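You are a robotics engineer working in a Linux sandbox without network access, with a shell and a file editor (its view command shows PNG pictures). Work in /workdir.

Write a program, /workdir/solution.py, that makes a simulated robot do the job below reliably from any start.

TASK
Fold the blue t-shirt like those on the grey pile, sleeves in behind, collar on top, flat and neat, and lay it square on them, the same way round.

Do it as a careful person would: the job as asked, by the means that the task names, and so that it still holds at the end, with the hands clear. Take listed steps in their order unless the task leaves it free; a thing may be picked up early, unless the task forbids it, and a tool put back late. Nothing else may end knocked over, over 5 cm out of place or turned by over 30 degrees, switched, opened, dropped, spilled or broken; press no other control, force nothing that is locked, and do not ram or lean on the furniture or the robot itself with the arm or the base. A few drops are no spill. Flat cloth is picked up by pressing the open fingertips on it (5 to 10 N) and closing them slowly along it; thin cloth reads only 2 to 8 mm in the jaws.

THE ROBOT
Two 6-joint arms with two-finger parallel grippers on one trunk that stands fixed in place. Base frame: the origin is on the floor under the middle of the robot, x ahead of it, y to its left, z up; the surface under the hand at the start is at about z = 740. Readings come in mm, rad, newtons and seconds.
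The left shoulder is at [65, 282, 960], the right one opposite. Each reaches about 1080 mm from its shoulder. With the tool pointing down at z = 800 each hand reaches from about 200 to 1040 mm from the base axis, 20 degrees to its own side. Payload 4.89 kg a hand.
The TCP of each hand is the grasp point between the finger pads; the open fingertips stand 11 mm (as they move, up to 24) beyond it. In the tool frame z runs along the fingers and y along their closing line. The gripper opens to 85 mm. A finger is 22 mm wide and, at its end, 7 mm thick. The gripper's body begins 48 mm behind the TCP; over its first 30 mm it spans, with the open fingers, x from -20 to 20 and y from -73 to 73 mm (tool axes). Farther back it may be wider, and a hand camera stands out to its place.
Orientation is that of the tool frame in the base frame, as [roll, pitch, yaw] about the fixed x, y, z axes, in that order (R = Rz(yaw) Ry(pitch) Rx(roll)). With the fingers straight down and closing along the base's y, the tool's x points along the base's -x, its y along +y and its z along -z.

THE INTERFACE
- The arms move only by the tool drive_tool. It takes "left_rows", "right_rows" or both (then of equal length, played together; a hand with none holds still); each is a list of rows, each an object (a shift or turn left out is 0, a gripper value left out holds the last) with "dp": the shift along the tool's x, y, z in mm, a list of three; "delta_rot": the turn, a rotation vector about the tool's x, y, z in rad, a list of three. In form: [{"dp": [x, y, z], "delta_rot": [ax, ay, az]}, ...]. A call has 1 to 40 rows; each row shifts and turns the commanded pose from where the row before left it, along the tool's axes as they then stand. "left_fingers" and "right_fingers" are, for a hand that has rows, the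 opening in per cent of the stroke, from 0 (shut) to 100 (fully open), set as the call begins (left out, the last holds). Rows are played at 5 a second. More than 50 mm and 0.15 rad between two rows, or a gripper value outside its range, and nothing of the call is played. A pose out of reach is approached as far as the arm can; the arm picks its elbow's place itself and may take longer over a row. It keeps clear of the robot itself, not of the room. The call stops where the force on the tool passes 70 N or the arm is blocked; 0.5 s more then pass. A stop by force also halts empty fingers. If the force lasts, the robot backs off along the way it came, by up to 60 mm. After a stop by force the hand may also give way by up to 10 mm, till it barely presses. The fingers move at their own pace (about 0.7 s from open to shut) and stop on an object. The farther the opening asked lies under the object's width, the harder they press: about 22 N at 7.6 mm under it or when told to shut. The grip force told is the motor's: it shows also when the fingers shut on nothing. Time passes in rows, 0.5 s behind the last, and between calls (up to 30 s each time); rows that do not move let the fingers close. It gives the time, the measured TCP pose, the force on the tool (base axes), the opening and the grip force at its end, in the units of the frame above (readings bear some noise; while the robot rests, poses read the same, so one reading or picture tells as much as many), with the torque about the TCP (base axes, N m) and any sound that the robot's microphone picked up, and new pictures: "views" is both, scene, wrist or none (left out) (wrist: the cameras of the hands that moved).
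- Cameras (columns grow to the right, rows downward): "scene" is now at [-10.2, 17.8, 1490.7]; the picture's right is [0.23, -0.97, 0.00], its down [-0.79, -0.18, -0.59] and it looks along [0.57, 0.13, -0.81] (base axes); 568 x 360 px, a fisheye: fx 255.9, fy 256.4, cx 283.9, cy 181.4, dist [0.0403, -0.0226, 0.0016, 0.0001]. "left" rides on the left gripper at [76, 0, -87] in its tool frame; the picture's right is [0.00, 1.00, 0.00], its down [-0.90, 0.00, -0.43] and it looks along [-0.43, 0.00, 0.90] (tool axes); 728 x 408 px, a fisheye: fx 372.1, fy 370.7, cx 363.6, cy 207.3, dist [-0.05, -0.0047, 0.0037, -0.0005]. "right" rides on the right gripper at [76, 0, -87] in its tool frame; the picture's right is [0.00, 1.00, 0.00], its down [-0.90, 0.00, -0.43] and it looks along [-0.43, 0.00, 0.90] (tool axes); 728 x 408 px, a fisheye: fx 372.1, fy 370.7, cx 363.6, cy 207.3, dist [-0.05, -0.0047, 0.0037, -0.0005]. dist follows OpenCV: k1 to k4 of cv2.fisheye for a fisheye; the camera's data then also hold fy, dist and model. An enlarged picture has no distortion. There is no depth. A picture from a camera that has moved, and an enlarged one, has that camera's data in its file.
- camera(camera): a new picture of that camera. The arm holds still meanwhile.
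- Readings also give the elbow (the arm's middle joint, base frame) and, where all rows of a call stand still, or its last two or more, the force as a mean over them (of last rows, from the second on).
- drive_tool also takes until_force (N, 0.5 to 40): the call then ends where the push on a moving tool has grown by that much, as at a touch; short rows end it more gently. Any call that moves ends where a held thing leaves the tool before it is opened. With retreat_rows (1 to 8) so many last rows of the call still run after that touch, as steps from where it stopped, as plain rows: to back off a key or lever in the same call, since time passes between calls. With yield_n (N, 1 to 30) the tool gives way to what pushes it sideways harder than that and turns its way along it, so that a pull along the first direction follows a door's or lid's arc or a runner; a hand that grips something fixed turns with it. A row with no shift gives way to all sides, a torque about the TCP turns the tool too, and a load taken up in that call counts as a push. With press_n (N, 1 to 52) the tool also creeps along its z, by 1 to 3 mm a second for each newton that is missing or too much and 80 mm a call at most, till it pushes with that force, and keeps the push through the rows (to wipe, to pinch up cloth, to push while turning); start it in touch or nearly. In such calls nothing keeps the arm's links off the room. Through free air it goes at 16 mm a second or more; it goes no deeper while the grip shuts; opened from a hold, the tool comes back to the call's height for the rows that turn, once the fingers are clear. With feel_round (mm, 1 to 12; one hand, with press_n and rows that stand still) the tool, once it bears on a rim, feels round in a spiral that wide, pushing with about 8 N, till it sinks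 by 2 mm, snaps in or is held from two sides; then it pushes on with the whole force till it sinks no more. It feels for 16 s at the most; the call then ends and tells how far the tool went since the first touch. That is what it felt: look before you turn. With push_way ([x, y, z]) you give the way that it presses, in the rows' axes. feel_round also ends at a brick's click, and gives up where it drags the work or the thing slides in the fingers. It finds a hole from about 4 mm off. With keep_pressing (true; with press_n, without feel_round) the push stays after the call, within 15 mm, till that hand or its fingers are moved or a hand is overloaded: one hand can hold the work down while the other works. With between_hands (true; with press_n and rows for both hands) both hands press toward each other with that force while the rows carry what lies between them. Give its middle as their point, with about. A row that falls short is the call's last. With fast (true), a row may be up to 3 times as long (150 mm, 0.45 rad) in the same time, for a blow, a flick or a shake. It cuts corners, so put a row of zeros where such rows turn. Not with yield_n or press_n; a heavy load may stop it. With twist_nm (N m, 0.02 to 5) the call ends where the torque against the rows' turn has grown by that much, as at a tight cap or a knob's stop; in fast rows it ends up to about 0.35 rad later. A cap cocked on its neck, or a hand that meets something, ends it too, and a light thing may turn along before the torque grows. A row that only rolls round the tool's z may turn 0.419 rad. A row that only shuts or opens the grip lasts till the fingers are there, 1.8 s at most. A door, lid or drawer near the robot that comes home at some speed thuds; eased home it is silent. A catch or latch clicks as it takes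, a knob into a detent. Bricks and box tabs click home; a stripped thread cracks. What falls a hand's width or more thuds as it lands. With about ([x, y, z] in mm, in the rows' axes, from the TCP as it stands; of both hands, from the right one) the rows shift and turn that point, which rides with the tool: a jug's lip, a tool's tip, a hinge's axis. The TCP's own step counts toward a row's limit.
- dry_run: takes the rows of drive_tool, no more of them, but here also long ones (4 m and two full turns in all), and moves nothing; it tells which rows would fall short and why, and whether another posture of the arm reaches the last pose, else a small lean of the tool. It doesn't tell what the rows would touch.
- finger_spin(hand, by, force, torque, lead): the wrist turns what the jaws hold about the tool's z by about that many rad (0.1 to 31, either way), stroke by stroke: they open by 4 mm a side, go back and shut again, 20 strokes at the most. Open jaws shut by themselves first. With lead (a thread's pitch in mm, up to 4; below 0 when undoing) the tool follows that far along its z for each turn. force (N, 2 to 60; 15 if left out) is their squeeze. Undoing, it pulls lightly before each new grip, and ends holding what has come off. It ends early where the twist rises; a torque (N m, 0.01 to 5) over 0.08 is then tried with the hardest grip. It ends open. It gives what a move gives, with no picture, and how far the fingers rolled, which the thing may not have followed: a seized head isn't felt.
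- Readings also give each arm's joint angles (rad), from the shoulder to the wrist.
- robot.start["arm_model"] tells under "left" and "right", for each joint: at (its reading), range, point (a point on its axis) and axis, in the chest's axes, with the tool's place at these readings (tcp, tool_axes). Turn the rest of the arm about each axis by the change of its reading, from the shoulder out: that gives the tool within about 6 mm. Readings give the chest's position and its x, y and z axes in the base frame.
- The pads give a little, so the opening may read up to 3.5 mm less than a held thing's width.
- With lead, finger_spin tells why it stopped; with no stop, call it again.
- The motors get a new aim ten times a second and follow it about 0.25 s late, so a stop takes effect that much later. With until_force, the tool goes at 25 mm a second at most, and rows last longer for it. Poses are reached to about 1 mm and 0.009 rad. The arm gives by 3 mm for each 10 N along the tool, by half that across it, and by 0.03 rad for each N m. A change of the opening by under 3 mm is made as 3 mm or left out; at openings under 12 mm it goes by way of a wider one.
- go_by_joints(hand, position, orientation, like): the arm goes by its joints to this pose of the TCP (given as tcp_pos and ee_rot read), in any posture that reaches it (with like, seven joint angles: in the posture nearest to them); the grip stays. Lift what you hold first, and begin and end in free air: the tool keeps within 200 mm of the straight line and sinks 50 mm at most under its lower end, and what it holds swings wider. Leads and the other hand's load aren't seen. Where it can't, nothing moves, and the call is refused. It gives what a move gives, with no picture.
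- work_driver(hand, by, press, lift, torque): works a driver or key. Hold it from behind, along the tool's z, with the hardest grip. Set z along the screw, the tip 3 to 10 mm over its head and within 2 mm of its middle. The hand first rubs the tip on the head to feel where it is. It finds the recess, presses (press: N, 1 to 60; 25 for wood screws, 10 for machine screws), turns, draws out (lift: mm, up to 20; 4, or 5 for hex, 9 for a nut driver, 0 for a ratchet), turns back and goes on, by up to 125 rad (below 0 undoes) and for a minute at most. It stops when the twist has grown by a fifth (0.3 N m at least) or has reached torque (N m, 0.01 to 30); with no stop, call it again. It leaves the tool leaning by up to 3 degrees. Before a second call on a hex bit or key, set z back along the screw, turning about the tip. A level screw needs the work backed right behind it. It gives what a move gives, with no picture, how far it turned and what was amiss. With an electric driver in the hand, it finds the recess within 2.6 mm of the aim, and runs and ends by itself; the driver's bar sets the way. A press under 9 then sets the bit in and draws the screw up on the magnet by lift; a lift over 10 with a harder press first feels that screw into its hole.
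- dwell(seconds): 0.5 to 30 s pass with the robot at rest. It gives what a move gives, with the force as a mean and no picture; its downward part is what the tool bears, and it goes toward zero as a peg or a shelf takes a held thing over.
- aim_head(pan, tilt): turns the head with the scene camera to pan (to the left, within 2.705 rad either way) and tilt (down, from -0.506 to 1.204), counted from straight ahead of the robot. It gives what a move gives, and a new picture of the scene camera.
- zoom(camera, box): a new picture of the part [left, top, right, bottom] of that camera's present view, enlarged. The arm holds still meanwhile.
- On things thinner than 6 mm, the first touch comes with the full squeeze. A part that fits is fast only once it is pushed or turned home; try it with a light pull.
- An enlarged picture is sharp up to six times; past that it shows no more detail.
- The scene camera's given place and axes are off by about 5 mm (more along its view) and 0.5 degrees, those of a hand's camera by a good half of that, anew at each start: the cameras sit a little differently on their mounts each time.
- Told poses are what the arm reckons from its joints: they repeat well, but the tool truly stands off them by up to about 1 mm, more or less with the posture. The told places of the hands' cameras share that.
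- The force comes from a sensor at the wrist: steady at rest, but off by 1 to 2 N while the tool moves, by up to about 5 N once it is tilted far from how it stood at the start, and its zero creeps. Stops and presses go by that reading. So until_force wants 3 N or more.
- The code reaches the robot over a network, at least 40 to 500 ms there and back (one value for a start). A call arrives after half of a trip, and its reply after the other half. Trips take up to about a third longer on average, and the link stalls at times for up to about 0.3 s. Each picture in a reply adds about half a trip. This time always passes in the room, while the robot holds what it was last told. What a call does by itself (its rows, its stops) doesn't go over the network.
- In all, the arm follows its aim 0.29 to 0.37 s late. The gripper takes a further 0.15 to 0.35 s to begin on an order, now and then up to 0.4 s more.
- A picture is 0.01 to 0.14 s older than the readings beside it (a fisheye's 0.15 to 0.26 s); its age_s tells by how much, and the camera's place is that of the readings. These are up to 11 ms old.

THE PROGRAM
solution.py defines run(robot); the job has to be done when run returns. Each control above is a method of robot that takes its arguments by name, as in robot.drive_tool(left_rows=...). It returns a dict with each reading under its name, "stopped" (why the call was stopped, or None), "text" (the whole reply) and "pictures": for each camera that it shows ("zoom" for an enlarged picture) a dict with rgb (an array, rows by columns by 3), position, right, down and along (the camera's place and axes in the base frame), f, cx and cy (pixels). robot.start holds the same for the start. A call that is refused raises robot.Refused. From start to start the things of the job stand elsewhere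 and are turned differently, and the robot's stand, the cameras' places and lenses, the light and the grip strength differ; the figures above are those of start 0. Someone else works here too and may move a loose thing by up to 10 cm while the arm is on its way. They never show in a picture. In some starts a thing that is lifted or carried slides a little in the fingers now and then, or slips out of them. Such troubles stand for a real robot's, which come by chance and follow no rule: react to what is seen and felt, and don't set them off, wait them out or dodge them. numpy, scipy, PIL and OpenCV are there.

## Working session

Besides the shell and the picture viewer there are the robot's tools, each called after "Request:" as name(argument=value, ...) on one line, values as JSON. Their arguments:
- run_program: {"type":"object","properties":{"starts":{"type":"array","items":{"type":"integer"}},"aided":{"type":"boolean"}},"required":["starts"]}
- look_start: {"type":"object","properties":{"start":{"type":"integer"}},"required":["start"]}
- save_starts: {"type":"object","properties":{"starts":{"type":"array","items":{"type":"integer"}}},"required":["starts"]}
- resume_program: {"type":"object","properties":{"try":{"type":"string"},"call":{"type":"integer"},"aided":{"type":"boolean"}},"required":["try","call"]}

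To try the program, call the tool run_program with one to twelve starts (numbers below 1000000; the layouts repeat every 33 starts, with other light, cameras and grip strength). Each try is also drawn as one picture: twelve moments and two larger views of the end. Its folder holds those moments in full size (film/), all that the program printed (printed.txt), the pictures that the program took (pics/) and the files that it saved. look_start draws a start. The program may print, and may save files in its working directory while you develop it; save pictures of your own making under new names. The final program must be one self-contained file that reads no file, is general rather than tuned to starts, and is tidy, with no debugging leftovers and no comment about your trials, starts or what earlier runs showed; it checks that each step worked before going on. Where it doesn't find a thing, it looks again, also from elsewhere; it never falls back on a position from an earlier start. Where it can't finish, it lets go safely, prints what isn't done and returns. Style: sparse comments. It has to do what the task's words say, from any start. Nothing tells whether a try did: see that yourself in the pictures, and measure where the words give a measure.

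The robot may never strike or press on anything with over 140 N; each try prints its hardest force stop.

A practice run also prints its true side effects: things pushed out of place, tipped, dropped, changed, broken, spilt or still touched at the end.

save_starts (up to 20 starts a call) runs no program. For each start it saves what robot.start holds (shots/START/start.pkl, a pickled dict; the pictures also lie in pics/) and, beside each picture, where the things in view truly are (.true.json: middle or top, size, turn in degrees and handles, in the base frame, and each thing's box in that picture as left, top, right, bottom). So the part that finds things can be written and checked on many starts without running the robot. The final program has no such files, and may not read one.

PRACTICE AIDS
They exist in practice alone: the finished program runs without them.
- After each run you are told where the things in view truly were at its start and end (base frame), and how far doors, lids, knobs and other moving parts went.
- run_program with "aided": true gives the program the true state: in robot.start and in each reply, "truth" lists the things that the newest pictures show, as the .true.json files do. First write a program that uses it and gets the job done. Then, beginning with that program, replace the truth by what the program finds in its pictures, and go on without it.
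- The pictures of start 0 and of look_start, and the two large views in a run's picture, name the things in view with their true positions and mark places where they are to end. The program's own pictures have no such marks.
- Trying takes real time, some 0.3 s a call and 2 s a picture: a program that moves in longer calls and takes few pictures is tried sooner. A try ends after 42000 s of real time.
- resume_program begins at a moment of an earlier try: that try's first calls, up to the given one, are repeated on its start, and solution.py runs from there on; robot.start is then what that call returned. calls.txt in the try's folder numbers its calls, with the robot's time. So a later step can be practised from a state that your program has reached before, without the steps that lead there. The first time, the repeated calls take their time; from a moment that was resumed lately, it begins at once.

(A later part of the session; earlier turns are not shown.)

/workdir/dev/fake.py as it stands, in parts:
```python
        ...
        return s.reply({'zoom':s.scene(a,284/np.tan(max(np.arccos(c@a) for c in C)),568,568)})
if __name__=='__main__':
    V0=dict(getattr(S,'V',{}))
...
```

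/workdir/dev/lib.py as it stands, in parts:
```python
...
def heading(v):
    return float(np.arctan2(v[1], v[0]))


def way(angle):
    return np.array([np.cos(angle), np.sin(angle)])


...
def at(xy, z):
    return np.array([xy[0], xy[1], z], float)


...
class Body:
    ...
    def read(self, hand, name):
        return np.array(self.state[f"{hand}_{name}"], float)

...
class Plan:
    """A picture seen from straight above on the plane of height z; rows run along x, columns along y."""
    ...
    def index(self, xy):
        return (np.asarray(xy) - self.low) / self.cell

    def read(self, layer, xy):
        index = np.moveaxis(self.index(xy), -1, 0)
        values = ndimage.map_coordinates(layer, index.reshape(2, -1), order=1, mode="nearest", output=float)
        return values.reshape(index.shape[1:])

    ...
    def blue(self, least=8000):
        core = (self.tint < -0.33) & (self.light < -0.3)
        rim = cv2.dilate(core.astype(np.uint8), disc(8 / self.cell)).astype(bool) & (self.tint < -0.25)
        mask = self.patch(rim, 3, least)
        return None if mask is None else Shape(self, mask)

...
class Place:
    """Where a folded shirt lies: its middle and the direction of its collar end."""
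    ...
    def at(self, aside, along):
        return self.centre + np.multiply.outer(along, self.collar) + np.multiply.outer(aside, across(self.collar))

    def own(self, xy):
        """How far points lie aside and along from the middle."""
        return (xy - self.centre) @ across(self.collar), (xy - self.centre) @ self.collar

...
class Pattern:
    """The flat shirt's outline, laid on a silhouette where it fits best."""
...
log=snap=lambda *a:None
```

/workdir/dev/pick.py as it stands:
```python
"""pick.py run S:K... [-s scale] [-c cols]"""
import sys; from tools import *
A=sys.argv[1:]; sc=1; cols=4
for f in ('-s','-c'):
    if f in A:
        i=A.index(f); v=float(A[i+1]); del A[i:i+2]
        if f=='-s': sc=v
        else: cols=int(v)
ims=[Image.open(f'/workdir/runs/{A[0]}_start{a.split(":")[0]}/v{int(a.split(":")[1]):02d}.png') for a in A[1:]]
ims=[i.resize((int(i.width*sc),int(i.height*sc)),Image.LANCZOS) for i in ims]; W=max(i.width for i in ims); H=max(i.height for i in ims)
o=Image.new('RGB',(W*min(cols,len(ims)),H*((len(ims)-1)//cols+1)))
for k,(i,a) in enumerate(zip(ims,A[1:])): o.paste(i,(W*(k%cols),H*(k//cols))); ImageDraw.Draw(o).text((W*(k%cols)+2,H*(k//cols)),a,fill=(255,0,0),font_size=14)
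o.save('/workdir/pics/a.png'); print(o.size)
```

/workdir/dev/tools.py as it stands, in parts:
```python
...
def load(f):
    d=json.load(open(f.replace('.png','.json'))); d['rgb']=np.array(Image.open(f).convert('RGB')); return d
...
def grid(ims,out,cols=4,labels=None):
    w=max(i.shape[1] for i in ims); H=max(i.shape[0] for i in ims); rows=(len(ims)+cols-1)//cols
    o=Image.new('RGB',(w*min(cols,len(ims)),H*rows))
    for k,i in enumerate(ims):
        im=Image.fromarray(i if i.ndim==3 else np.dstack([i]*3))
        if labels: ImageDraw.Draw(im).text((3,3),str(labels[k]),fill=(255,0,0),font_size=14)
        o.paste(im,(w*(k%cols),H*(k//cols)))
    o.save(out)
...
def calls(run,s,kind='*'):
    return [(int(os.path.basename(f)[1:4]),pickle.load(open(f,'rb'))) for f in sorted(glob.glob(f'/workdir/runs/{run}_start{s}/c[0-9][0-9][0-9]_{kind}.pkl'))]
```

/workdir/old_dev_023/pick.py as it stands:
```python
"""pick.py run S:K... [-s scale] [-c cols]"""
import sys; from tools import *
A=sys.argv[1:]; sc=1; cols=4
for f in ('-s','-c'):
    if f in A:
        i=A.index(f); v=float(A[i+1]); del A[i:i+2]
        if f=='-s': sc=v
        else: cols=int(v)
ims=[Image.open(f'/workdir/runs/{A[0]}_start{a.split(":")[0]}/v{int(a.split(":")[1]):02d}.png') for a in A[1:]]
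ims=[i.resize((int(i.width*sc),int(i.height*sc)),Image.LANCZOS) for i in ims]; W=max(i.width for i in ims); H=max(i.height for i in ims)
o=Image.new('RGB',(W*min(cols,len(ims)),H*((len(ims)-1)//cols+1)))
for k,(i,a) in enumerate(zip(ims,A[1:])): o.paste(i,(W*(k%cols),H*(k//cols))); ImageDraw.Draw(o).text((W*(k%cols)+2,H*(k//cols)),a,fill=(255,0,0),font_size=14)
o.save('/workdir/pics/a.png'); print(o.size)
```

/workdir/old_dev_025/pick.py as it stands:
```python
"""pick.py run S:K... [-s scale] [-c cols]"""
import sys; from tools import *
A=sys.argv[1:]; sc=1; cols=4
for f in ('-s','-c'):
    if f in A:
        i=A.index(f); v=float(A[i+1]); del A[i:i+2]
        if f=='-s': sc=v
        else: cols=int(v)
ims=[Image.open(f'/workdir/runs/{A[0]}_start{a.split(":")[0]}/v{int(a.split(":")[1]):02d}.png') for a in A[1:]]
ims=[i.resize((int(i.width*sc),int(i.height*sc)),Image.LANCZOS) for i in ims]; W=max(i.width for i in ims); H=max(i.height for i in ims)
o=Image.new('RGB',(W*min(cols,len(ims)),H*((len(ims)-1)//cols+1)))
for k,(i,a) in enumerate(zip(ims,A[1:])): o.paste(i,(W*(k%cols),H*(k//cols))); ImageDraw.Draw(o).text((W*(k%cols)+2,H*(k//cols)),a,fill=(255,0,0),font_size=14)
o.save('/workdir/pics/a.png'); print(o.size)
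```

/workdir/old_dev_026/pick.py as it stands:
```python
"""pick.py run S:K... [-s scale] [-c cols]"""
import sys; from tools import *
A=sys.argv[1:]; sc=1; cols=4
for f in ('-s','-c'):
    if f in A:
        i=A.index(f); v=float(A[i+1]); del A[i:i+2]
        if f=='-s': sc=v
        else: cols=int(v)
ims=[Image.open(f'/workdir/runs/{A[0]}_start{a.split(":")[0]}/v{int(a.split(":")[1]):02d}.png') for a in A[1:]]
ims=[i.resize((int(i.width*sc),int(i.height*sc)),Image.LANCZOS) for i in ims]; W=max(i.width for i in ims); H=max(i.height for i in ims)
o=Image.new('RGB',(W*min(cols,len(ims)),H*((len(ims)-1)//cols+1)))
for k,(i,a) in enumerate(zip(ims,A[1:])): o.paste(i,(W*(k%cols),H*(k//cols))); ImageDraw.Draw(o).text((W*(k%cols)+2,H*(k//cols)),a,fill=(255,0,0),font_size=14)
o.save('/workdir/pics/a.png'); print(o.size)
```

View /workdir/pics/a.png

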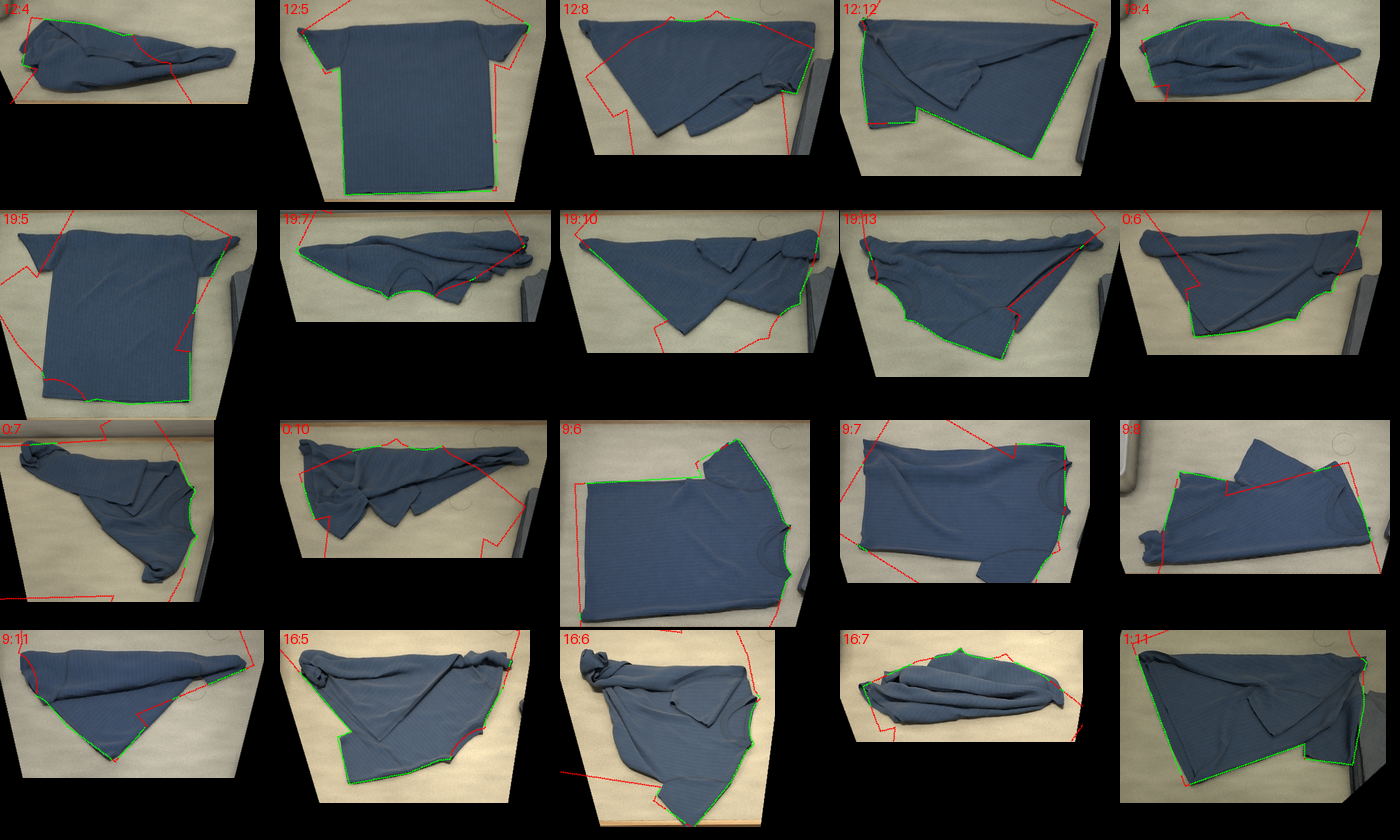

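```bash
cd /workdir/dev && cat > cal.py <<'E'
import sys,re; from tools import *; import lib as S
for a in sys.argv[1:]:
    run,s=a.split(':'); d=f'/workdir/runs/{run}_start{s}'; L=open(d+'/log.txt').read()
    tops=[int(k) for k in re.findall(r'top at call (\d+)',L)]; last=None
    for n,c in calls(run,s,'drive_tool'):
        if not c['truth']: continue
        ps=[t for t in c['truth'] if 'folded' in t['name']]
        if ps: last=(n,ps)
        if n in tops[1:]:
            b=[t for t in c['truth'] if 'blue' in t['name']][0]; p=max(last[1],key=lambda t:t['centre'][2])
            pl=S.Place(np.array(p['centre'][:2]),S.way(np.radians(p['yaw']+90)))
            pic=list(c['pictures'].values())[0]; sh=S.Plan(pic,pl.centre-330,pl.centre+330,787.).blue(); A,B=pl.own(sh.points)
            print(a,n,'pile@',last[0],p['centre'],p['yaw'],p['size'],len(last[1]),'| blue',np.round(pl.own(np.array(b['centre'][:2]))),'neck',np.round(pl.own(np.array(b['neck'][:2]))),b.get('size'),'top',b['top_z'],'seen',np.round([A.max(),A.min(),B.max(),B.min()]))
print(p); print(b)
E
python cal.py 026:8 026:16 026:23 026:2 026:22 025:57 025:55 | cut -c1-420
```

```text
026:8 157 pile@ 157 [513.0, -123.0, 769.0] -87.0 [286.0, 372.0, 20.0] 2 | blue [  2. -11.] neck [  8. 186.] None top 818.0 seen [ 154. -150.  197. -183.]
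026:8 160 pile@ 160 [513.0, -123.0, 769.0] -87.0 [286.0, 372.0, 20.0] 2 | blue [  2. -11.] neck [  8. 186.] None top 818.0 seen [ 155. -149.  197. -183.]
026:16 162 pile@ 162 [645.0, -248.0, 769.0] -67.0 [286.0, 372.0, 20.0] 2 | blue [-3. -1.] neck [-14. 187.] None top 816.0 seen [ 140. -153.  197. -171.]
026:16 171 pile@ 171 [655.0, -372.0, 769.0] -68.0 [286.0, 372.0, 20.0] 2 | blue [-2. -2.] neck [-15. 186.] None top 816.0 seen [ 146. -154.  194. -173.]
026:23 120 pile@ 120 [592.0, -224.0, 769.0] -88.0 [286.0, 372.0, 20.0] 2 | blue [3. 0.] neck [ 10. 187.] None top 819.0 seen [ 150. -149.  199. -179.]
026:23 129 pile@ 129 [592.0, -314.0, 769.0] -88.0 [286.0, 372.0, 20.0] 2 | blue [3. 0.] neck [  9. 187.] None top 819.0 seen [ 150. -149.  199. -179.]
026:2 132 pile@ 132 [567.0, -224.0, 769.0] -91.0 [286.0, 372.0, 20.0] 2 | blue [-6. -4.] neck [ 12. 171.] None top 818.0 seen [ 133. -156.  186. -174.]
026:2 141 pile@ 141 [567.0, -268.0, 769.0] -91.0 [286.0, 372.0, 20.0] 2 | blue [-7. -4.] neck [ 11. 171.] None top 818.0 seen [ 133. -157.  185. -174.]
026:22 121 pile@ 121 [634.0, -195.0, 769.0] -87.0 [286.0, 372.0, 20.0] 2 | blue [-5. -9.] neck [ -8. 171.] None top 818.0 seen [ 149. -161.  182. -177.]
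026:22 160 pile@ 160 [634.0, -195.0, 769.0] -87.0 [286.0, 372.0, 20.0] 2 | blue [-5. -9.] neck [ -8. 171.] None top 818.0 seen [ 149. -161.  181. -178.]
025:57 127 pile@ 127 [411.0, -30.0, 769.0] -90.0 [286.0, 372.0, 20.0] 2 | blue [-6. -9.] neck [-20. 182.] None top 813.0 seen [ 147. -163.  187. -189.]
025:55 94 pile@ 94 [631.0, -178.0, 769.0] -88.0 [286.0, 372.0, 20.0] 2 | blue [-5. -5.] neck [ 24. 176.] None top 814.0 seen [ 149. -163.  189. -176.]
{'name': 'folded work t-shirt', 'centre': [631.0, -178.0, 769.0], 'size': [286.0, 372.0, 20.0], 'yaw': -88.0, 'tilt': 0, 'foot_top_z': [760.0, 779.0]}
{'name': 'blue work t-shirt', 'centre': [626.0, -183.0, 791.0], 'corners': [[462.0, -53.0, 794.0], [467.0, -313.0, 793.0], [784.0, -328.0, 791.0], [775.0, -21.0, 778.0]], 'top_z': 814.0, 'own_corners': [[789.0, -151.0, 792.0], [747.0, -226.0, 786.0], [724.0, -179.0, 788.0], [715.0, -227.0, 792.0]], 'lies_open': 0.28, 'neck': [806.0, -148.0, 784.0]}
```

```bash
cd /workdir/runs && ls 026_start23/film | tail -5; grep -E "^    T " 026_start23/log.txt | awk '{print $(NF)}' | tr '\n' ' '; python -c "
from PIL import Image; i=Image.open('026_start23/film.png'); print(i.size)"
```

```text
07_191s.png
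08_217s.png
09_265s.png
10_303s.png
11_327s.png
852.0 852.0 852.0 852.0 852.0 852.0 852.0 852.0 852.0 852.0 852.0 852.0 852.0 851.0 851.0 820.0 812.0 812.0 812.0 812.0 812.0 812.0 812.0 785.0 785.0 785.0 785.0 785.0 785.0 785.0 785.0 1286.0 1285.0 779.0 772.0 772.0 772.0 772.0 772.0 772.0 772.0 1348.0 1348.0 778.0 783.0 783.0 783.0 783.0 783.0 782.0 782.0 1336.0 1338.0 763.0 765.0 765.0 765.0 765.0 765.0 762.0 762.0 1287.0 765.0 764.0 764.0 764.0 764.0 764.0 764.0 764.0 979.0 767.0 767.0 767.0 767.0 767.0 766.0 765.0 777.0 779.0 1147.0 785.0 780.0 780.0 780.0 780.0 780.0 780.0 780.0 780.0 780.0 780.0 780.0 780.0 780.0 779.0 779.0 783.0 784.0 1178.0 828.0 819.0 819.0 819.0 819.0 819.0 819.0 819.0 819.0 819.0 819.0 819.0 (1280, 1000)
```

View /workdir/runs/026_start23/film.png

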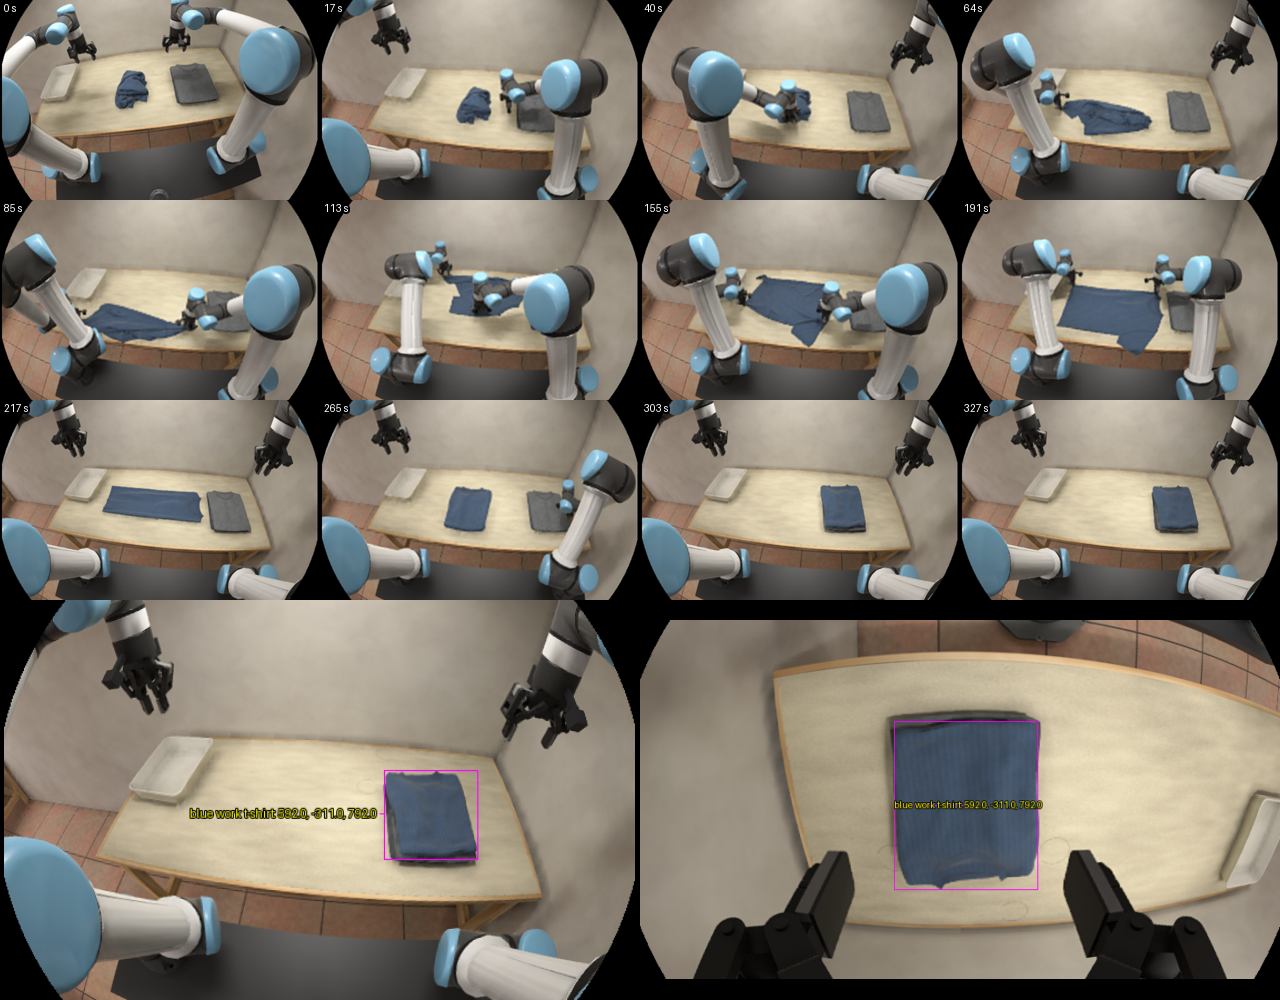

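```bash
cd /workdir/dev && cat > face.py <<'E'
import sys,re,ast,numpy as np
for run in sys.argv[1:]:
  import glob
  for d in sorted(glob.glob(f'/workdir/runs/{run}_start*')):
    out=[]
    for l in open(d+'/log.txt'):
        if l.startswith('    T '):
            c=np.array(ast.literal_eval(l[6:l.index(' neck')]))[:,:2]; n=np.array(ast.literal_eval(l[l.index('neck')+5:l.index(' open')]))[:2]
        if l.startswith('SNAP'): k=l.split()[1]
        if 'merit' in l: m=l.split()[1]
        if l.startswith('   seam'):
            a=c[1]-c[0]; b=n-(c[0]+c[1])/2; x=(a[0]*b[1]-a[1]*b[0])/1e3
            out.append(f'{k}:{m}:{l.split()[1]}({x:.0f})')
    print(d.split('start')[1],' '.join(out))
E
python face.py 026 025; python pick.py 026 8:5 8:6 8:7 8:8 8:9 8:10 2:6 2:7 0:14 0:15 19:14 19:15 9:14 9:15 30:5 30:10 30:11 30:12 12:13 16:10 -s 0.6 -c 5
```

```text
0 6:0.42:0.58(116) 13:0.61:0.23(101) 14:0.37:2.28(146) 15:0.42:1.89(239) 16:0.5:2.46(296)
1 5:0.57:2.27(-112) 6:0.6:2.42(308) 7:0.59:2.5(220) 11:0.42:0.79(-282) 12:0.3:0.17(-181)
12 5:0.31:0.27(187) 12:0.41:0.74(267) 13:0.55:0.3(-276) 14:0.56:1.44(268) 15:0.58:2.1(169)
16 5:0.45:0.27(44) 6:0.38:2.07(49) 9:0.6:2.21(-40) 10:0.52:2.43(296) 11:0.55:2.21(318) 12:0.53:1.76(179)
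19 13:0.37:1.55(-137) 14:0.58:1.94(304) 15:0.55:2.13(227) 16:0.71:1.81(196)
2 5:0.58:0.36(30) 6:0.49:2.41(137) 7:0.54:1.26(291) 8:0.67:1.99(307) 9:0.69:2.0(205)
22 5:0.59:0.3(54) 6:0.48:2.29(264) 7:0.66:2.53(303) 8:0.57:2.12(195)
23 5:0.53:0.27(3) 6:0.44:2.22(166) 7:0.59:2.31(298) 8:0.49:2.42(206)
30 5:0.56:0.36(70) 10:0.36:0.88(186) 11:0.6:1.37(168) 12:0.4:2.13(188) 13:0.72:2.07(207)
31 16:0.63:0.31(47)
8 5:0.41:0.24(140) 6:0.52:2.59(289) 7:0.4:0.27(304) 8:0.49:1.12(-291) 9:0.55:0.38(-190) 10:0.57:2.15(295) 11:0.57:2.19(183)
9 5:0.53:2.13(-43) 6:0.58:2.38(279) 7:0.38:0.3(168) 13:0.62:2.36(-47) 14:0.52:2.26(293) 15:0.5:1.45(185)
36 5:0.45:0.77(65) 6:0.56:0.33(-253) 7:0.55:1.74(274) 8:0.44:1.8(278) 9:0.56:1.53(200) 15:0.53:0.25(71) 16:0.53:0.27(71) 17:0.53:0.41(68) 18:0.53:0.27(68)
40 10:0.52:0.26(85) 11:0.48:1.92(269) 12:0.65:2.02(190)
43 5:0.61:0.34(63) 6:0.53:1.91(276) 7:0.67:2.17(304) 8:0.58:2.48(183)
44 5:0.62:0.25(60) 6:0.49:2.09(177) 7:0.48:1.97(193) 10:0.69:2.34(-63) 15:0.56:0.4(52) 16:0.58:1.97(270) 17:0.66:1.46(205)
48 5:0.62:0.3(68) 6:0.5:2.05(245) 7:0.72:2.34(309) 8:0.6:2.36(192) 15:0.56:0.26(120) 16:0.5:0.98(191) 17:0.7:2.27(308) 18:0.56:2.38(201)
50 5:0.57:0.31(35) 13:0.57:2.28(-54) 14:0.48:2.11(295) 15:0.64:2.05(309) 16:0.67:2.0(194)
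52 9:0.55:0.28(32) 13:0.57:0.29(63) 14:0.52:1.98(280) 15:0.66:2.31(300) 16:0.6:2.4(203)
54 10:0.67:2.36(-30) 11:0.47:1.27(246)
55 5:0.6:0.37(100) 6:0.51:1.85(259) 7:0.7:2.27(197)
57 7:0.49:2.01(-4) 8:0.44:2.19(187) 9:0.64:2.06(294) 10:0.67:1.42(192)
60 9:0.6:2.31(30) 10:0.55:2.19(197) 11:0.56:2.25(208) 12:0.54:2.21(302) 13:0.67:1.78(205)
64 5:0.48:1.89(-117) 6:0.51:1.51(304) 7:0.54:2.43(195)
(1370, 884)
```

View /workdir/pics/a.png

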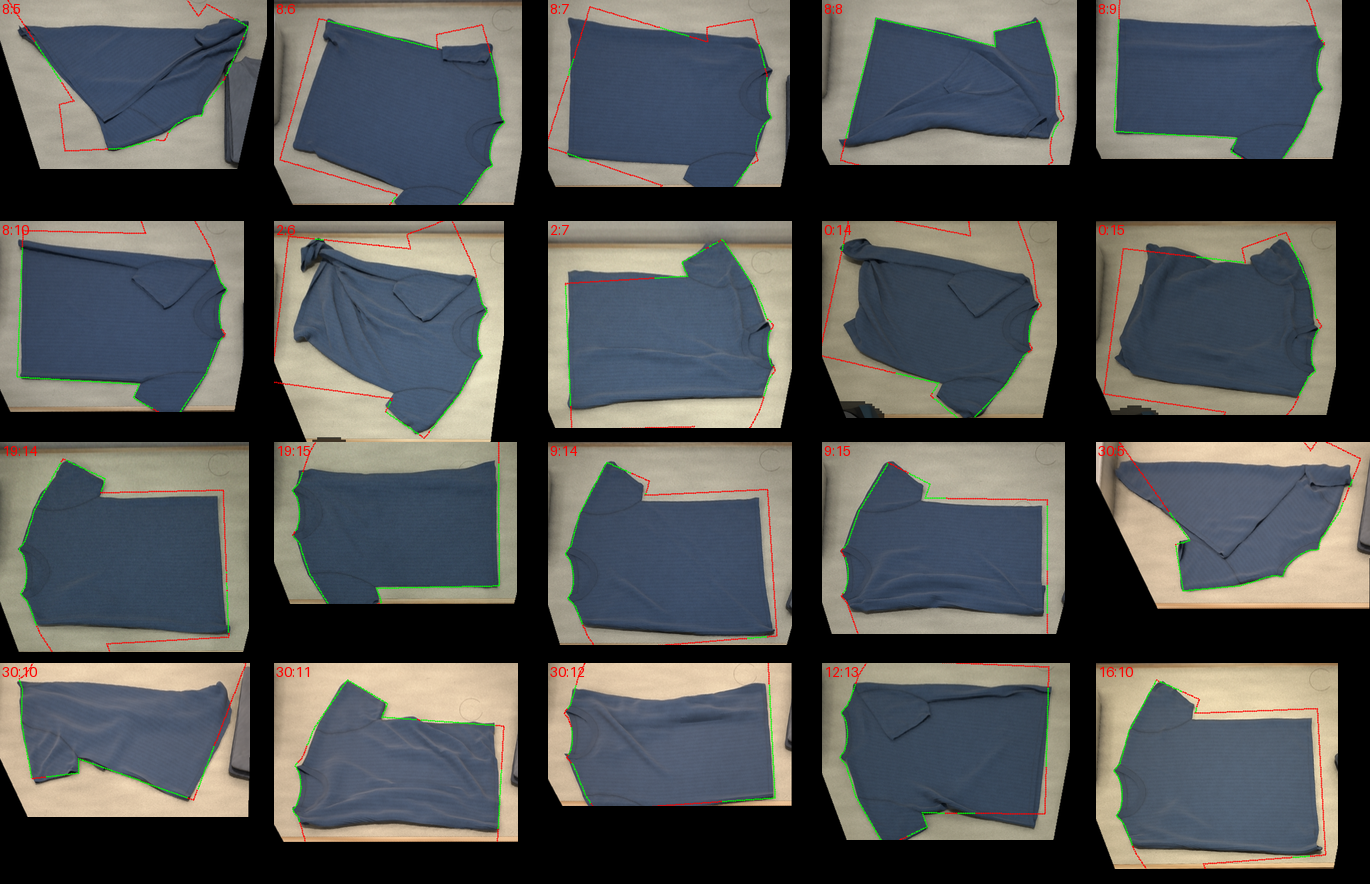

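```bash
cd /workdir/dev && cat > refit.py <<'E'
"""refit.py run:start:k ... : fits the pattern anew"""
import sys; from tools import *; import lib as S
def shape_of(run,s,k):
    v=pickle.load(open(f'/workdir/runs/{run}_start{s}/v{int(k):02d}.pkl','rb')); t=[t for t in v['truth'] if 'blue' in t['name']][0]; c=np.array(t['centre'][:2]); near=XE[int(s)%33]
    return S.Plan(v['zoom'],(near,c[1]-560),(near+720,c[1]+560),743.).blue(),near,t,v
def drawn(sh,p):
    plan=sh.plan; im=plan.rgb.copy(); im[~plan.seen]//=3
    for q,g in zip(p.at(*p.MODEL.T),p.gaps): cv2.circle(im,tuple(plan.index(q)[::-1].round().astype(int).tolist()),1,(0,255,0) if g<12 else (255,0,0),-1)
    return im[::-1,::-1]
if __name__=='__main__':
    ims=[];N=[]
    for a in sys.argv[1:]:
        sh,near,t,v=shape_of(*a.split(':')); p=S.Pattern(sh,near); ims.append(drawn(sh,p)); N.append(f'{a} {p.quality:.2f}')
        c=np.array(t['own_corners'])[:,:2]; n=np.array(t['neck'][:2]); g=type('G',(),{})(); g.angle=S.heading(c[:2].mean(0)-n); g.origin=n-24*S.way(g.angle)
        p=S.Pattern(sh,near,g); ims.append(drawn(sh,p)); N.append(f'true {p.quality:.2f}')
    grid(ims,'/workdir/pics/a.png',2,N)
E
python refit.py 026:8:7 026:9:7
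```

```text
(no output)
```

View /workdir/pics/a.png

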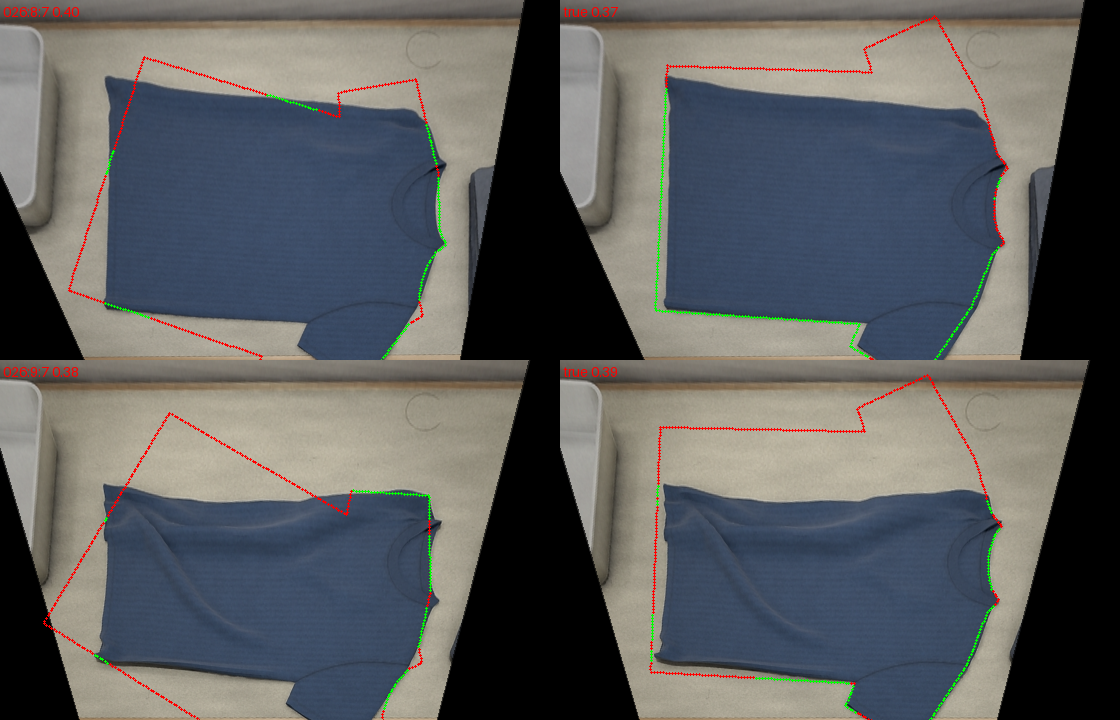

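```bash
cd /workdir/dev && python pick.py 026 12:5 12:6 12:7 12:8 12:9 0:10 0:11 0:12 19:7 19:8 19:10 19:11 31:5 31:7 31:10 31:13 31:16 30:4 30:6 1:14 -s 0.6 -c 5; grep -A12 -E "SNAP (5|8) fit" ../runs/026_start12/log.txt | grep -E "SNAP|tip|left|right" | grep -v "#" | cut -c1-90 | head -14; grep -E "pile|push" ../runs/026_start30/log.txt | cut -c1-80; grep -A4 "^#39 \|^#38 " ../runs/026_start30/log.txt | cut -c1-120
```

```text
(1355, 784)
SNAP 5 fit error [0. 0.]
    left [859.9, 409.9, 969.2] F [-0.1, 0.6, -0.5] w 41.7 g 0.1
   tip [-33.14  -8.4 ]
    left [829.6, 399.7, 849.2] F [0.4, 0.2, 0.2] w 41.7 g 0.1
SNAP 8 fit error [0. 0.]
    left [872.6, 365.7, 969.1] F [0.0, -0.2, -0.6] w 42.0 g 0.1
   tip [-39.86  -6.51]
    left [835.9, 358.7, 849.1] F [0.0, 0.3, 0.0] w 42.0 g 0.0
    left [835.7, 358.3, 770.2] F [-0.4, 0.1, -0.2] w 42.0 g 0.1
   pile [ 852.68 -225.35] [ 0.98 -0.18] 280 355 16
   push right [  0. -73.] lean [-0. -0.]
   pile [ 852.14 -297.57] [ 0.99 -0.16] 281 355 17
END it could not be folded and laid on the pile
   push right [-0. 72.] lean [-0.08 -0.49]
   pile [ 881.95 -233.59] [ 0.99 -0.16] 272 349 17
#38 drive_tool {'left_rows': 8, 'right_rows': 8, 'fast': True} real 174/2229 clock 97.6
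    left [430.4, 585.4, 1281.8] F [-0.1, -0.4, -0.5] w 4.0 g 25.4
    right [428.1, -115.2, 1282.3] F [-0.4, 0.4, -0.6] w 3.6 g 18.5
    T [[423, 611, 1226], [417, 313, 907], [429, -115, 1276], [450, 417, 819]] neck [435, 59, 947] open 0.14 top 1288.0
#39 drive_tool {'left_rows': 7, 'right_rows': 7, 'until_force': 4.0} real 130/2359 clock 100.7
    left [431.0, 632.7, 1284.2] F [-0.1, -3.1, -0.6] w 4.0 g 25.9
    right [429.2, -163.5, 1283.2] F [-0.1, 3.3, -0.4] w 3.6 g 18.1
    ! stopped in row 5 (right hand): the force on the tool changed by as much as was asked; the commanded pose now lies 
    T [[426, 654, 1225], [420, 303, 969], [430, -163, 1277], [441, 415, 859]] neck [429, 58, 976] open 0.1 top 1289.0
```

View /workdir/pics/a.png

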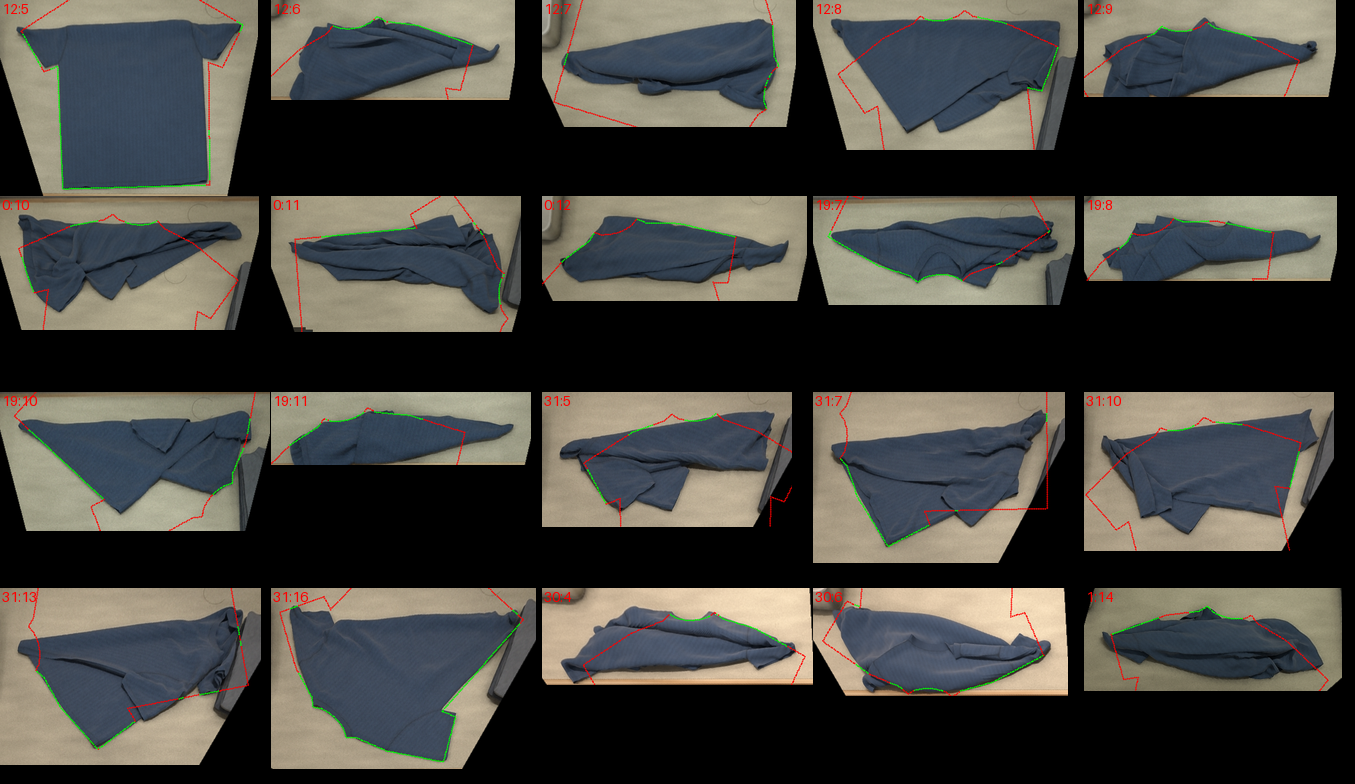

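```bash
cd /workdir/runs && for s in 12 31; do grep -B8 "AGAIN something" 026_start$s/log.txt | grep -vE "^    T |SNAP" | cut -c1-200; done; for s in 9 31 30 1; do echo "== $s"; grep -B16 "AGAIN the shirt slipped" 026_start$s/log.txt | grep -vE "^    T |SNAP" | cut -c1-110 | tail -9; done; cat ../dev/refake.py | head -30
```

```text
   tip [-35.44  -3.58]
#85 drive_tool {'right_rows': 2, 'fast': True} real 1/4863 clock 197.3
    right [293.0, 483.7, 851.9] F [0.6, 0.1, -0.6] w 42.0 g 0.3
#86 drive_tool {'right_rows': 4, 'until_force': 15} real 1/4864 clock 199.0
    right [291.9, 484.0, 850.6] F [1.1, -0.2, -0.6] w 42.0 g 0.1
    ! right hand out of reach, approached as far as the arm can: row 1 (row 1: the arm would meet the other arm; short by 21.0 mm and 0.0 rad)
AGAIN something is in the fingers' way
   tip [17.67 11.97]
#88 drive_tool {'left_rows': 2, 'fast': True} real 1/5563 clock 220.0
    left [928.9, 125.1, 847.7] F [-0.4, -0.9, 0.8] w 42.2 g 0.0
#89 drive_tool {'left_rows': 4, 'until_force': 15} real 1/5564 clock 221.4
    left [930.1, 125.4, 837.8] F [0.1, -0.5, 0.0] w 41.4 g 0.0
    ! left hand out of reach, approached as far as the arm can: row 1 (row 1: joint 3 at its end (1 is at the shoulder); short by 10.0 mm and 0.017 rad)
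AGAIN something is in the fingers' way
== 9
   lay 1.0 -10 [892.58 390.64] [ 919.58 -207.72] back 625 lean 0.0 0.0 0.0 0.0 0.0 0.0 0.0 0.0
#157 drive_tool {'left_rows': 10, 'right_rows': 10, 'fast': True} real 36/8064 clock 410.8
    left [271.1, 349.8, 1350.4] F [-0.2, -0.2, -0.9] w 5.3 g 3.0
    right [294.8, -218.8, 1348.2] F [0.8, 0.4, -1.0] w 2.8 g 28.6
#158 drive_tool {'left_rows': 5, 'right_rows': 5, 'until_force': 4.0} real 25/8089 clock 413.7
    left [267.0, 396.0, 1349.7] F [0.1, -0.3, -0.2] w 0.0 g 23.6
    right [296.7, -269.2, 1349.2] F [0.8, -0.1, -1.5] w 2.8 g 28.5
    ! stopped in row 5 (left hand): the held thing left the tool; the commanded pose is now the measured one
AGAIN the shirt slipped from the fingers
== 31
    left [602.0, -175.2, 764.8] F [-1.2, 0.9, 12.0] w 33.7 g 0.3
    right [988.1, -572.0, 800.1] F [0.6, 0.4, 0.0] w 42.9 g 0.0
#157 drive_tool {'left_rows': 3, 'right_rows': 3, 'press_n': 9.0} real 21/7539 clock 400.4
    left [601.8, -175.2, 764.1] F [0.4, 0.4, 8.0] w 40.3 g 1.6
    right [990.5, -573.6, 791.9] F [-1.7, 3.2, 4.7] w 42.9 g 0.2
#158 drive_tool {'left_rows': 4, 'right_rows': 4, 'press_n': 9.0, 'left_fingers': 0, 'right_fingers': 0} real 
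    left [602.4, -174.7, 765.9] F [-0.1, 0.2, 9.2] w 4.4 g 8.4
    right [990.7, -574.0, 788.6] F [0.1, 0.6, -0.3] w 0.0 g 22.8
AGAIN the shirt slipped from the fingers
== 30
   lay 1 179 [1013.09  599.25] [ 966.91 -169.36] back 560 lean 0.0 0.0 0.0 0.0 0.0 0.0 0.3 0.2
#72 drive_tool {'left_rows': 8, 'right_rows': 8, 'fast': True} real 109/4417 clock 191.8
    left [450.3, 553.8, 1281.6] F [0.4, -0.4, -1.2] w 4.0 g 25.6
    right [412.1, -55.1, 1284.5] F [0.6, 1.0, -0.6] w 4.8 g 2.7
#73 drive_tool {'left_rows': 11, 'right_rows': 11, 'until_force': 4.0} real 149/4566 clock 195.8
    left [454.1, 635.8, 1284.3] F [0.1, 0.4, -1.2] w 4.0 g 25.3
    right [408.1, -139.7, 1284.5] F [0.1, 0.6, 0.4] w 0.0 g 21.3
    ! stopped in row 8 (right hand): the held thing left the tool; the commanded pose is now the measured one
AGAIN the shirt slipped from the fingers
== 1
   lay 1 -14 [780.   -44.45] [ 780.   -814.45] back 530 lean 0.0 0.0 0.0 0.0 0.0 0.0 0.0 0.0
#143 drive_tool {'left_rows': 7, 'right_rows': 7, 'fast': True} real 29/7628 clock 350.8
    left [250.9, -91.6, 1282.5] F [0.4, 0.3, -0.6] w 6.1 g 8.1
    right [248.5, -771.4, 1282.6] F [0.1, 0.2, -0.1] w 5.8 g 3.9
#144 drive_tool {'left_rows': 8, 'right_rows': 8, 'until_force': 4.0} real 40/7668 clock 354.5
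    left [250.1, -28.0, 1283.9] F [0.0, -0.6, -2.3] w 6.1 g 8.8
    right [250.3, -832.1, 1284.6] F [0.9, -0.8, 0.9] w 0.0 g 3.8
    ! stopped in row 7 (left hand): the force on the tool changed by as much as was asked; the commanded pose 
AGAIN the shirt slipped from the fingers
"""Replays the saved pictures of a resumed try to see why planning fails."""
import sys,collections; run,s=sys.argv[1].split(':'); sys.path.insert(0,'/workdir'); from tools import *
os.makedirs('/tmp/fake',exist_ok=True); os.chdir('/tmp/fake'); import solution as S
C=dict(calls(run,s)); st=dict(start(int(s)%33))
class R:
    Refused=Exception; n=0; start=st
    def __getattr__(s,name):
        def f(**kw):
            R.n+=1; c=C[R.n]; return dict(c['state'],pictures=c['pictures'],truth=c['truth'])
        return f
st.update({k:v for k,v in C[1]['state'].items() if 'tcp' in k or 'ee_rot' in k})
ol,of,og=S.Hands.legs,S.Hands.free,S.Hands.grips; K=collections.Counter()
def legs(self,yaws,*ways,**kw):
    r=ol(self,yaws,*ways,**kw)
    if r is None:
        k=next(k for k in range(len(ways)) if ol(self,yaws,*ways[:k+1],**kw) is None); K[f'leg{k}']+=1
    return r
def free(self,legs,start=None):
    r=of(self,legs,start)
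    if not r:
        paths=self.body.paths(legs,start)
        for i,each in enumerate(zip(*paths.values())):
            p=dict(zip(paths,each)); bad=[h+(' reach' if not self.body.reaches(h,v,2.) else ' room') for h,v in p.items() if not self.fits(h,v,2.)]+['gap']*(not self.apart(p,5.))
            if bad: K[f'free {len(legs)} row{i} {bad} {[v.round(1).tolist() for v in p.values()]}']+=1; break
    return r
S.Hands.legs,S.Hands.free=legs,free
try: S.run(R())
except KeyError: print('planned')
for k,v in K.most_common(6): print(v,k)
```

```bash
cd /workdir/dev && cat > gf.py <<'E'
import sys,re,glob,collections
rows=[]
for d in sorted(glob.glob(f'/workdir/runs/{sys.argv[1]}_start*')):
    cur={}
    for l in open(d+'/log.txt'):
        if l.startswith('#'): head=l; shut="_fingers': 0" in l; rel=('_fingers' in l and not shut)
        m=re.match(r'    (left|right) \[(.*?)\] F \[(.*?)\] w (\S+) g (\S+)',l)
        if m:
            h=m[1]
            if f"'{h}_fingers': 0" in head or (h in cur and f"'{h}_fingers'" not in head): cur.setdefault(h,[d.split('start')[1],head.split()[0]]).append(f"{float(m[4]):.1f}/{float(m[5]):.0f}")
            elif h in cur: rows.append(cur.pop(h))
g=lambda r,k: float(r[2+k].split('/')[1])
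low=[r for r in rows if len(r)>4 and min(g(r,k) for k in range(1,len(r)-2))<12]
print(len(rows),len(low),'slips',sum(any(x.startswith('0.0') for x in r[2:]) for r in rows))
for r in low[:45]: print(*r)
print(); 
for r in rows[5:14]: print(*r)
E
python gf.py 026
```

```text
247 79 slips 4
0 #21 7.2/4 6.8/4 3.6/22
0 #62 7.6/6 7.2/5 7.2/4
0 #71 4.0/5 3.6/5 3.6/5
0 #81 3.2/9 3.2/9 3.2/9 3.2/8 3.2/9
0 #135 3.2/3 2.9/2 1.5/22 1.5/22 1.5/21
0 #147 5.1/5 5.1/4 5.1/5 4.8/4 5.1/4
0 #159 6.1/4 6.1/2 4.0/22 4.0/22
0 #159 7.2/4 6.5/2 3.2/22 3.2/22
1 #43 6.5/5 6.1/3 3.6/34 3.6/34 3.6/34
1 #43 5.0/6 4.7/5 4.3/4 4.3/3 4.3/4
1 #88 3.6/8 3.2/7 3.2/7
1 #97 4.7/5 4.3/4 4.3/3 3.2/34 3.2/33
1 #97 5.0/8 4.7/7 4.7/7 4.7/7 4.7/8
1 #109 6.1/7 5.0/4 3.2/34 3.2/34
1 #141 5.8/5 5.8/4 5.8/4 0.0/4
1 #141 6.5/10 6.1/9 6.1/8 6.1/9 4.3/33
12 #28 3.6/8 3.6/8 3.6/7
12 #49 5.3/5 5.3/4 5.3/4
12 #115 4.8/6 4.5/5 3.9/5 3.9/4 4.5/5
16 #27 4.3/6 4.3/6 4.3/6
16 #48 7.1/13 7.1/12 5.9/10 5.3/24 5.3/24
16 #48 4.3/8 4.3/7 4.0/7 4.0/7 4.3/6
16 #60 4.7/5 4.3/4 4.3/4
16 #69 5.9/4 5.6/3 4.0/24
16 #78 7.8/4 7.1/4 6.8/3 6.8/2 6.8/3
16 #78 6.5/6 6.5/6 5.9/4 5.9/4 5.9/4
16 #90 5.3/5 4.7/4 4.3/3 4.3/3 4.0/3
16 #90 7.8/7 7.1/6 5.9/4 5.9/4 5.9/4
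16 #102 6.8/4 6.8/3 3.7/24 3.7/24 3.7/23
19 #27 4.9/7 4.5/6 4.9/7
19 #37 4.5/6 4.5/6 4.5/6 4.5/6 4.5/6
19 #57 4.5/7 4.5/7 4.5/7 4.5/7 4.5/7
19 #142 6.3/6 5.6/3 3.8/32 3.8/33
19 #142 3.8/8 3.5/8 3.1/7 3.5/7
19 #153 3.8/11 3.8/11 3.8/10 3.8/10
19 #153 5.2/4 4.9/4 4.9/4 5.6/7
19 #164 3.8/11 3.8/10 3.8/10 3.8/10
2 #60 4.8/9 4.8/9 4.4/8 4.4/7 4.4/7
2 #72 5.3/6 5.3/6 3.3/44 3.3/44 3.3/44
2 #84 4.0/12 4.0/12 3.5/10 4.0/12
2 #95 4.8/10 4.0/7 4.0/7 4.4/8
22 #36 4.4/6 4.4/6 4.4/6 4.0/6 4.4/5
22 #48 4.8/8 4.4/7 4.4/6 4.4/6 4.4/7
22 #60 4.8/9 4.8/8 4.4/8 4.4/8 4.4/7
22 #72 5.2/5 5.2/5 5.2/4 5.2/6

0 #51 9.1/22 8.7/22 8.4/22 8.4/21 8.4/21
0 #51 4.0/22 4.0/22 4.0/22 4.0/22 4.0/22
0 #62 7.6/6 7.2/5 7.2/4
0 #71 4.0/5 3.6/5 3.6/5
0 #81 4.0/9 3.6/22 3.6/22 3.6/22 3.6/22
0 #81 3.2/9 3.2/9 3.2/9 3.2/8 3.2/9
0 #92 4.0/21 4.0/22 3.6/22
0 #102 6.1/6 4.4/22 4.0/22
0 #111 5.1/14 5.1/15 5.1/14 5.1/14 5.1/14
```

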